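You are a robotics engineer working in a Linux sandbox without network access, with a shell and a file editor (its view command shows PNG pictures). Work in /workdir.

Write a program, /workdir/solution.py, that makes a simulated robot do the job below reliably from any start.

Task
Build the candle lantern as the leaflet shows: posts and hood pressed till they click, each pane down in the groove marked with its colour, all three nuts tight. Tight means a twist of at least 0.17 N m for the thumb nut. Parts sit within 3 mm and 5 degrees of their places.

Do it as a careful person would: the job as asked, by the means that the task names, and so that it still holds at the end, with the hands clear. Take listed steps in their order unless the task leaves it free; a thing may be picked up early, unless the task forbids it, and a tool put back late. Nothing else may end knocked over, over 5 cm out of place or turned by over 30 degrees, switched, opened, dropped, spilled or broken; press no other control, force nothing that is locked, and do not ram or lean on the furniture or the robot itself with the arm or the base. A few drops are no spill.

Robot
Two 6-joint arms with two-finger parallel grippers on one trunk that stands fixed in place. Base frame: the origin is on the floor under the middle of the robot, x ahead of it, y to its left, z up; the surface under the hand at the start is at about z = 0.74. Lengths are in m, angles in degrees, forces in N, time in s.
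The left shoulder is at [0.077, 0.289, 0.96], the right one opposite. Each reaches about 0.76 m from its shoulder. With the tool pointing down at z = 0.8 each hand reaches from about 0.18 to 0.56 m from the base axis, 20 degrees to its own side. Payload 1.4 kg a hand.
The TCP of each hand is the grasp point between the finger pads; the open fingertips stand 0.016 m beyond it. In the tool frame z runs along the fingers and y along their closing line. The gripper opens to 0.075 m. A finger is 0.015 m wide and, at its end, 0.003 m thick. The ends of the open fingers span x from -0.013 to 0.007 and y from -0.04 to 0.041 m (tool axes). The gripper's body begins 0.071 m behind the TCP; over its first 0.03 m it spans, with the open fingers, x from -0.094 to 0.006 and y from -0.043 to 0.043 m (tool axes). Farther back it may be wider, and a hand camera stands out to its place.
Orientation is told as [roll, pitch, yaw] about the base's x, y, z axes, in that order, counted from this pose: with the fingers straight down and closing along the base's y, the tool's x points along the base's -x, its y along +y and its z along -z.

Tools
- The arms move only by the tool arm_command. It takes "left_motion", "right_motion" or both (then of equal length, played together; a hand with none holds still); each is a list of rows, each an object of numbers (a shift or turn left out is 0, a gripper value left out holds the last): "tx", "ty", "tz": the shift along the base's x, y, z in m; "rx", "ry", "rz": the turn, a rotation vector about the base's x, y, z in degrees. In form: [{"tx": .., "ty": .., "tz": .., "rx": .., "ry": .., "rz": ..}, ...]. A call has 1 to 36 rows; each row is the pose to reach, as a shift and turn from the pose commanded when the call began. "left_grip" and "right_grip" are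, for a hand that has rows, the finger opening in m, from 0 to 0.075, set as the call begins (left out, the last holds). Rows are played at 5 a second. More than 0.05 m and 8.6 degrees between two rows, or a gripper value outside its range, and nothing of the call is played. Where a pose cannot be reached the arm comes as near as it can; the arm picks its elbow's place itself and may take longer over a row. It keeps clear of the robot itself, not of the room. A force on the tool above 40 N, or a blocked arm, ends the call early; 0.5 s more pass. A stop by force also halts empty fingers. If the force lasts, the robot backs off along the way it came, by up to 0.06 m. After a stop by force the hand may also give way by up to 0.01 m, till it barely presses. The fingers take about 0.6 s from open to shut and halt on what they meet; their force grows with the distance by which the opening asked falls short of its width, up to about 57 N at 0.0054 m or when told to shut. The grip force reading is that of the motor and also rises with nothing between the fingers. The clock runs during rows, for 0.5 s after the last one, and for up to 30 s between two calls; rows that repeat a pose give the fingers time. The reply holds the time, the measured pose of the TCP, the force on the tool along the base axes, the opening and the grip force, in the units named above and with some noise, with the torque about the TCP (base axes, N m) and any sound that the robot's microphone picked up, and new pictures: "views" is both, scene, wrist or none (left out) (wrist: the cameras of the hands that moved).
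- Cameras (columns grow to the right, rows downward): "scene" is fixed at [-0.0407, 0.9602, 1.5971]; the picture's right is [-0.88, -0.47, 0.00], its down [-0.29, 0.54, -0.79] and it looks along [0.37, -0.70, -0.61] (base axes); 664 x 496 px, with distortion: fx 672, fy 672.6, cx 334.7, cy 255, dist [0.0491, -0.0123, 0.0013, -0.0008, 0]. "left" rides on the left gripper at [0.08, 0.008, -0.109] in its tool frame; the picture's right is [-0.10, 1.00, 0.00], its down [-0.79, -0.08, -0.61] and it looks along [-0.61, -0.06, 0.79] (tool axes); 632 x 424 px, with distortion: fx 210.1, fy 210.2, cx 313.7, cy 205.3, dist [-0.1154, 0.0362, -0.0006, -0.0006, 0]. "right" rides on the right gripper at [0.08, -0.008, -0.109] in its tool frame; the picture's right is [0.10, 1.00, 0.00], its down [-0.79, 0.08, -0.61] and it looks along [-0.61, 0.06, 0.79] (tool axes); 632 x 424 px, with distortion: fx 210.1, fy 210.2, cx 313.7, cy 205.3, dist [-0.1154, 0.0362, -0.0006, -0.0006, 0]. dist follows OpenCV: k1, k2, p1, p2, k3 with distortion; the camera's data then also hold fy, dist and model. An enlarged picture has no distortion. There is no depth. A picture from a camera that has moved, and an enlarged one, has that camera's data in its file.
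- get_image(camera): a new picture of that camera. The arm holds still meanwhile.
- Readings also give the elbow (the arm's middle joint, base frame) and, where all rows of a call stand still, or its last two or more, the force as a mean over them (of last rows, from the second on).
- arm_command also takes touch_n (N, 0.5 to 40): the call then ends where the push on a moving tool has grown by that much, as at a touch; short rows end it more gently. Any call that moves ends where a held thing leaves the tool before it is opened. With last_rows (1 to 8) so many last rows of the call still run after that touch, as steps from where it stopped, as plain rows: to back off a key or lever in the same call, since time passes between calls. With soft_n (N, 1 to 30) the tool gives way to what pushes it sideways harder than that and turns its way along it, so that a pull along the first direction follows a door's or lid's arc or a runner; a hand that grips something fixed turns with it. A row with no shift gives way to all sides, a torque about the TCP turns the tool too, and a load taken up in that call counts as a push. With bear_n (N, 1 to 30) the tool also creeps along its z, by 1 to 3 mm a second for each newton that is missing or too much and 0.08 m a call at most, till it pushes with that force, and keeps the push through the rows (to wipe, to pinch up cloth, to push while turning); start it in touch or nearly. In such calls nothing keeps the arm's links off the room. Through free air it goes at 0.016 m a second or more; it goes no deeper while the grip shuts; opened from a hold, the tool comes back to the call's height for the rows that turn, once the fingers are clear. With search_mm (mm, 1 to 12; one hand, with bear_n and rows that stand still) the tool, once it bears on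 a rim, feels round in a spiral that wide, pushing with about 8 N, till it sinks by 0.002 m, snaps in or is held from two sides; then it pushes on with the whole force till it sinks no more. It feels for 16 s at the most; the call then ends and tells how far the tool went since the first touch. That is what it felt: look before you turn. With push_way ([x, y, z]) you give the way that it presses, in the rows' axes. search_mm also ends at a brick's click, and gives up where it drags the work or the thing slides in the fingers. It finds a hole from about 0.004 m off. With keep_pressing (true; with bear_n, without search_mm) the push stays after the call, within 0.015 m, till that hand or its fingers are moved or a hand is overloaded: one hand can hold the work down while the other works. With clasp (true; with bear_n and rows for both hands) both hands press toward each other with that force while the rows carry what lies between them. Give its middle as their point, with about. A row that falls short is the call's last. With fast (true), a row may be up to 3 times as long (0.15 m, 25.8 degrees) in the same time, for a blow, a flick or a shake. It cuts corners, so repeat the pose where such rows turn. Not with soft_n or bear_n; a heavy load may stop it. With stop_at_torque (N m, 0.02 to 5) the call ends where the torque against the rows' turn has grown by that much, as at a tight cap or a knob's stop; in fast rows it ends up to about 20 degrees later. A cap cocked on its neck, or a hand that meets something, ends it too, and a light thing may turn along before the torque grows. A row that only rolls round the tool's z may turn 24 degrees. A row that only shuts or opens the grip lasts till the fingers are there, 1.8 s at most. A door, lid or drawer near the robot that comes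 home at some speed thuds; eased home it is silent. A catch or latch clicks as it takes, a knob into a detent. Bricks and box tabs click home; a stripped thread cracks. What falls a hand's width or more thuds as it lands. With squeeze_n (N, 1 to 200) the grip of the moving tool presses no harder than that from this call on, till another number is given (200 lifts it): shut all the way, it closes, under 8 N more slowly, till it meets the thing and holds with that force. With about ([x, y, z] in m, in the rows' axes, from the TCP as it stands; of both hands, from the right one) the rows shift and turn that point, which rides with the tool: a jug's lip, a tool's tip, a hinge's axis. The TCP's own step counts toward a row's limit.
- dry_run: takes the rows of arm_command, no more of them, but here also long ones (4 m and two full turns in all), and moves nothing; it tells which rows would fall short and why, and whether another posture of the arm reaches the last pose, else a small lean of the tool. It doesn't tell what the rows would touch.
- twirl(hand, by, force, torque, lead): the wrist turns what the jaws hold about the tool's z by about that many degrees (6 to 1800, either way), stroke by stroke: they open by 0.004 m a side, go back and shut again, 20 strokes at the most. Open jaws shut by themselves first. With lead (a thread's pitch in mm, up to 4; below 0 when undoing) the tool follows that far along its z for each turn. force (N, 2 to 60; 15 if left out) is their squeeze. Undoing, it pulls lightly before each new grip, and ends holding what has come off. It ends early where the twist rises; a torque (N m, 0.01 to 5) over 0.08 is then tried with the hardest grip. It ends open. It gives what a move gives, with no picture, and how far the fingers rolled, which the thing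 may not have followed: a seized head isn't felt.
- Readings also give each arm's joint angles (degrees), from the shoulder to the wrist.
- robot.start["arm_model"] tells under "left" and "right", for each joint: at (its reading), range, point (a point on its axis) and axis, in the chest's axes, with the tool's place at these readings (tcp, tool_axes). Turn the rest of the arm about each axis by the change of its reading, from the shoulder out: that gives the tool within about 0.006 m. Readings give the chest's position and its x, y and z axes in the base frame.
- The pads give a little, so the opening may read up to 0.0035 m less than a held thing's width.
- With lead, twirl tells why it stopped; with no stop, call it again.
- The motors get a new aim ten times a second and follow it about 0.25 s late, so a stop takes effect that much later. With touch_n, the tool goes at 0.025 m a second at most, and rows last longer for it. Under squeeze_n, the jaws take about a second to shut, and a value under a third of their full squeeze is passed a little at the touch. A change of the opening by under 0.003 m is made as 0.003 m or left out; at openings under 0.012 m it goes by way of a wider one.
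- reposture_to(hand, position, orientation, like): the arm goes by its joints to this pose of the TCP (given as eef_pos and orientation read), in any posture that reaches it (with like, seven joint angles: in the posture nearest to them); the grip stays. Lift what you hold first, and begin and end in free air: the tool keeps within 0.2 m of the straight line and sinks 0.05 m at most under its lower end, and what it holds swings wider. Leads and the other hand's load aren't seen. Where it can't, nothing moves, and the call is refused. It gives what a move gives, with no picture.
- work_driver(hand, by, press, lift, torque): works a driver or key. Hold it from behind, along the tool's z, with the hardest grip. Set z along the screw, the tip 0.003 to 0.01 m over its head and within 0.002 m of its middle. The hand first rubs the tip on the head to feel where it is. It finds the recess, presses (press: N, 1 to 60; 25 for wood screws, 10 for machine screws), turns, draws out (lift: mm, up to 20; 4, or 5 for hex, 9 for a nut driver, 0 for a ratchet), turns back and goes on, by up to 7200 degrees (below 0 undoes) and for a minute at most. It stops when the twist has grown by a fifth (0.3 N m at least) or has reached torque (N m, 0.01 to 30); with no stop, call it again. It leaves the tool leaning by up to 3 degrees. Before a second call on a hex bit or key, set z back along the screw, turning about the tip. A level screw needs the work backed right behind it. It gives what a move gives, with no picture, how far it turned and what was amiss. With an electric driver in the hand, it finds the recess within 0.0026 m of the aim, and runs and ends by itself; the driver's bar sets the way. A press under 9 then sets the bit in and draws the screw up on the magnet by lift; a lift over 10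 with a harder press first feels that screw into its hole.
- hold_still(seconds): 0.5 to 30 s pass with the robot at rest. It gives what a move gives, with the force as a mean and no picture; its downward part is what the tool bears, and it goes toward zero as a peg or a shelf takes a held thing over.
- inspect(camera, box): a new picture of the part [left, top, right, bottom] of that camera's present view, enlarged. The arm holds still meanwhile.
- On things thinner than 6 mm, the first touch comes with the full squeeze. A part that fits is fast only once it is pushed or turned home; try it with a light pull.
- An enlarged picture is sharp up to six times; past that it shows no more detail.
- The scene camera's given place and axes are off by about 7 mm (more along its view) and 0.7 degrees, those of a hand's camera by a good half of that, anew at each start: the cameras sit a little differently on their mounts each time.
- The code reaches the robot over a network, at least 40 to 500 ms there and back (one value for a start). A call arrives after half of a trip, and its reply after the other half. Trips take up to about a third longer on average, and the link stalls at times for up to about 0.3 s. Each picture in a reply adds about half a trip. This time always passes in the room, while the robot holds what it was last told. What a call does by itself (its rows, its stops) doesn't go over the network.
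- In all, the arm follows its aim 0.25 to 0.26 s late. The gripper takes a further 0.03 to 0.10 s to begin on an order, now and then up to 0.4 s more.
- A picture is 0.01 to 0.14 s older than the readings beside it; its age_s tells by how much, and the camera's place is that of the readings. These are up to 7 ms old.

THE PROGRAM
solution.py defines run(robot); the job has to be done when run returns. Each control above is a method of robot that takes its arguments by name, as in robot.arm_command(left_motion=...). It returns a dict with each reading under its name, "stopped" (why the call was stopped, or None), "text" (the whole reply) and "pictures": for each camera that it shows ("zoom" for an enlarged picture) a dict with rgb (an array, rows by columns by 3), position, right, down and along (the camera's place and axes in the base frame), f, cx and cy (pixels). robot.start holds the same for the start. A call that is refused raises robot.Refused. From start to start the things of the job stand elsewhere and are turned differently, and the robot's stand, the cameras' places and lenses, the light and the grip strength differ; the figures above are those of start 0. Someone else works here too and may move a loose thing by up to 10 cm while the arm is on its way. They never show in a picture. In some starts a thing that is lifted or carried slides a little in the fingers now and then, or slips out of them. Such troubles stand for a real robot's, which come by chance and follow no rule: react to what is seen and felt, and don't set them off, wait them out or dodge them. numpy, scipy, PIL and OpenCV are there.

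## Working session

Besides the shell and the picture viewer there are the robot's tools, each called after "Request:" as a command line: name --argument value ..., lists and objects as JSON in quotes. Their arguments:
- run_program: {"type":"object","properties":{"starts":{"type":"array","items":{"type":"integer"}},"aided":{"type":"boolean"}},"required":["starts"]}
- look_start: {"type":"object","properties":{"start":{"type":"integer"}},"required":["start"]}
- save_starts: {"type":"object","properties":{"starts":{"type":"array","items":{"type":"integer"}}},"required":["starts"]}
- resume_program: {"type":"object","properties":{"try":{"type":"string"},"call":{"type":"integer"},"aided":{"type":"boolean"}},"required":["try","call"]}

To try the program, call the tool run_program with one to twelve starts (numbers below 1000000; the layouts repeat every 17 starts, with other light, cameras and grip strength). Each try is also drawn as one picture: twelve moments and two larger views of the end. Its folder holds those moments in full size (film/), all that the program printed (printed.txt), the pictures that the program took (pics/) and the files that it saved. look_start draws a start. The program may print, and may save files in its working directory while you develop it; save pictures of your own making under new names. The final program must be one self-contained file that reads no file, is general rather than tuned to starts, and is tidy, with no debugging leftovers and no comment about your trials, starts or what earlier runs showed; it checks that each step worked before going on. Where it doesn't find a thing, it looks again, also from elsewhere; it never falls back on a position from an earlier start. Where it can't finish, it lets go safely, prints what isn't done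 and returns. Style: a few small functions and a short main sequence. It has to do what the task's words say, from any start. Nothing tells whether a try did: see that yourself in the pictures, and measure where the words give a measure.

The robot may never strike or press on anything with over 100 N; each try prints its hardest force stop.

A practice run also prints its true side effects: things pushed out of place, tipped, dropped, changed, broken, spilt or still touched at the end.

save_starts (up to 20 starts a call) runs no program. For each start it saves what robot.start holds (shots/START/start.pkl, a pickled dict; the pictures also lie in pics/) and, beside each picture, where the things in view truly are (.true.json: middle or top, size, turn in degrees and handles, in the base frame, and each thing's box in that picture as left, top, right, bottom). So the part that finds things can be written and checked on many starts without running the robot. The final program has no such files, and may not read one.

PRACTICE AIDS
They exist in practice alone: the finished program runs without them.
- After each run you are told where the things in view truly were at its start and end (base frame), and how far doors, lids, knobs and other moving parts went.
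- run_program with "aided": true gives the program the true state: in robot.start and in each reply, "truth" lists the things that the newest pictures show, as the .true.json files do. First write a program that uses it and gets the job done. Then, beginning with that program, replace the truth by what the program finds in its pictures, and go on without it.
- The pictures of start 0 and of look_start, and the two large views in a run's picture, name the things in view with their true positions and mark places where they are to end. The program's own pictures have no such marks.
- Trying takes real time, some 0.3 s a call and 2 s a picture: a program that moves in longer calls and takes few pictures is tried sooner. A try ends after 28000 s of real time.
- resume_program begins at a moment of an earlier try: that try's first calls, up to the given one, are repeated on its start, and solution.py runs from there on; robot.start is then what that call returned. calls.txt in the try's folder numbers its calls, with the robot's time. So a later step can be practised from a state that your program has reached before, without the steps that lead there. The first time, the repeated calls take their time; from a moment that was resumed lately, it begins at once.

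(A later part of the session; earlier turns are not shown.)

View /workdir/tmp/a.png

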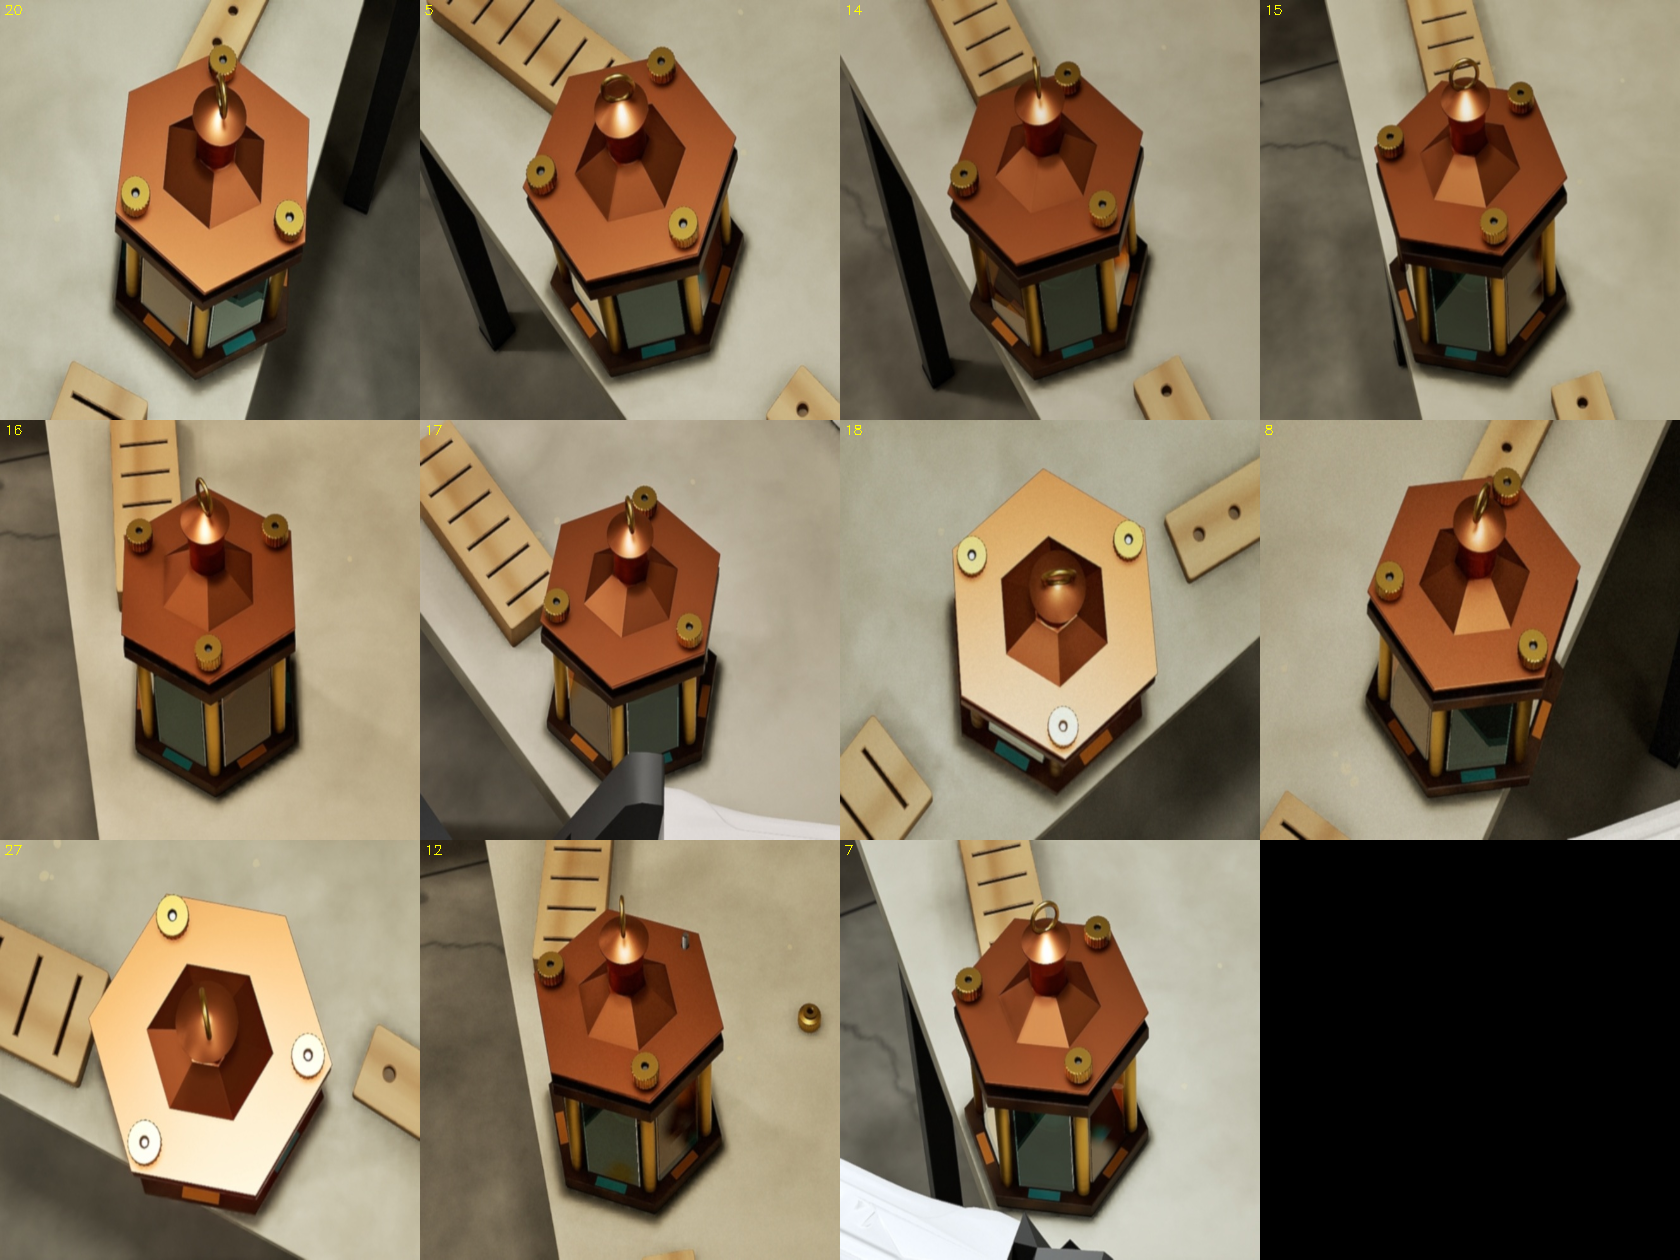

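```bash
cd /workdir && for s in 20 5; do echo "== $s"; awk '/WAY hood/{p=1} p' runs/020_start$s/log.txt | grep -E "WAY|TEXT|pressed|off|SEATED|MISHAP|pinched|wriggled" | sed -E 's/ [0-9]+s cpu[0-9]+//' | cut -c1-150; done; for s in 14 15 16 17 18 8 27 12 7; do echo "== $s"; awk '/WAY hood/{p=1} p' runs/020_start$s/log.txt | grep -E "WAY|TEXT|pressed|SEATED|MISHAP|wriggled" | sed -E 's/\[c[0-9]+ [0-9]+s cpu[0-9]+\] +//' | cut -c1-100 | tr '\n' ';'; echo; done
```

```text
== 20
[c1191] WAY hood 0.7267767332263126 right 34
[c1197] pinched hood 0.0419
[c1203]     off [-0.8  0.4 17.5] [-0.2  0.4 -0.4]
[c1207]     off [ 0.6  1.7 17.9] [ 0.1 -0.1  0.1]
[c1212]     off [ 1.   0.8 15.4] [ 0.1 -0.  -0. ]
[c1216]     off [-0.5  0.3 15.5] [-0.1  0.2  0.2]
[c1217]     off [ 0.1 -0.4  7.5] [-0.  -0.3  0.2]
[c1219]     off [0.3 0.1 8.2] [-0.  -0.3  0.3]
[c1220]     wriggled
[c1220]     off [-0.3 -0.8  4.5] [0.  0.1 0.3]
[c1221]     off [0.1 1.1 2.2] [ 0.  -0.3  0.1]
[c1222]     pressed 12
[c1223]     pressed 15
[c1224]     pressed 18
[c1224]     pressed 21
[c1224]     pressed 25
[c1224]     pressed 29
[c1224]     off [-3.4  3.8 -5.2] [0.4 1.  0.5]
[c1229]     off [ 0.3 -0.2  1.6] [ 0.1 -0.2 -0. ]
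[c1229] SEATED hood [ 0.3 -0.2  1.6] 0.3
[c1229] MISHAP ('hood', None, array([0.418, 0.092, 0.921])) Trouble('the hood does not sit in its place') ['persist', 'install', 'bring', 'insert'] [(
[c1237] WAY hood 0.0625404206103888 left 10
[c1244] pinched hood 0.0419
[c1250]     off [-0.9 -0.4 19.8] [ 0.3  0.1 -0. ]
[c1255]     off [ 1.  -1.3 19.4] [ 0.1 -0.2 -0.2]
[c1260]     off [ 0.1 -0.4 13.4] [ 0.1  0.1 -0.1]
[c1261]     off [-0.3 -1.3  4.2] [ 0.2 -0.1 -0.3]
[c1262]     off [-0.3 -0.8  1.8] [ 0.1 -0.1 -0.1]
[c1263]     pressed 12
[c1264]     pressed 15
[c1265]     pressed 18
[c1266]    TEXT ['heard: snap']
[c1266]     pressed 21
[c1266]     off [-1.  -1.4 -1.7] [ 0.1  0.4 -0.2]
== 5
[c1304] WAY hood 0.8524450833599279 right 34
[c1309] pinched hood 0.0418
[c1314]     off [ 0.4 -0.3 25. ] [-0.2 -0.6  0. ]
[c1319]     off [ 1.8 -0.4 19.4] [-0.2 -0.4 -0.1]
[c1324]     off [ 0.7  0.2 15.1] [ 0.  -0.2 -0. ]
[c1325]     off [-0.   0.5  2. ] [ 0.  0. -0.]
[c1326]     off [0.7 0.3 1.1] [ 0.  -0.2 -0. ]
[c1327]     pressed 12
[c1328]     pressed 15
[c1329]     pressed 18
[c1329]     pressed 21
[c1329]     pressed 25
[c1329]     pressed 29
[c1329]     off [-3.9 -0.6 -2.9] [-0.4  1.   0.1]
[c1334]     off [0.1 0.1 1.6] [-0.1 -0.1 -0. ]
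[c1334] SEATED hood [0.1 0.1 1.6] 0.2
[c1334] MISHAP ('hood', None, array([0.453, 0.008, 0.921])) Trouble('the hood does not sit in its place') ['persist', 'install', 'bring', 'insert'] [(
[c1342] WAY hood 0.42250276699798744 left 26
[c1348] pinched hood 0.0425
[c1354]     off [-0.4  0.6 21.4] [-0.1  0.1  0.2]
[c1359]     off [-0.7  0.8 19.2] [ 0.   0.2 -0.1]
[c1364]     off [-0.4  0.6 15.6] [ 0.   0.  -0.1]
[c1365]     off [0.2 0.8 3.6] [ 0.1 -0.1  0.2]
[c1366]     off [0.8 0.3 0.8] [-0.1 -0.3  0.2]
[c1367]     pressed 12
[c1368]     pressed 15
[c1369]     pressed 18
[c1370]    TEXT ['heard: snap']
[c1370]     pressed 21
[c1370]     off [-3.6  2.2 -3.4] [0.5 0.6 0.2]
== 14
WAY hood 0.7033355616956722 right 26;pressed 12;pressed 15;pressed 18;TEXT ['heard: snap'];pressed 21;
== 15
WAY hood 0.4736154327149773 right 26;pressed 12;pressed 15;TEXT ['heard: snap'];pressed 18;
== 16
WAY hood 0.42613756068453595 right 26;pressed 12;pressed 15;pressed 18;TEXT ['heard: snap'];pressed 21;
== 17
WAY hood 0.4246318563191852 right 26;pressed 12;pressed 15;pressed 18;TEXT ['heard: snap'];pressed 21;
== 18
WAY hood 0.29430321081402944 right 18;pressed 12;pressed 15;TEXT ['heard: snap'];pressed 18;
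== 8
WAY hood 0.4233094210882095 right 26;pressed 12;pressed 15;pressed 18;TEXT ['heard: snap'];pressed 21;
== 27
WAY hood 0.7243555727505747 right 34;pressed 12;pressed 15;TEXT ['heard: snap'];pressed 18;
== 12
WAY hood 0.4233549191018029 right 26;wriggled;pressed 12;pressed 15;TEXT ['heard: snap'];pressed 18;
== 7
WAY hood 0.42555553874391305 right 26;pressed 12;pressed 15;pressed 18;TEXT ['heard: snap'];pressed 21;
```

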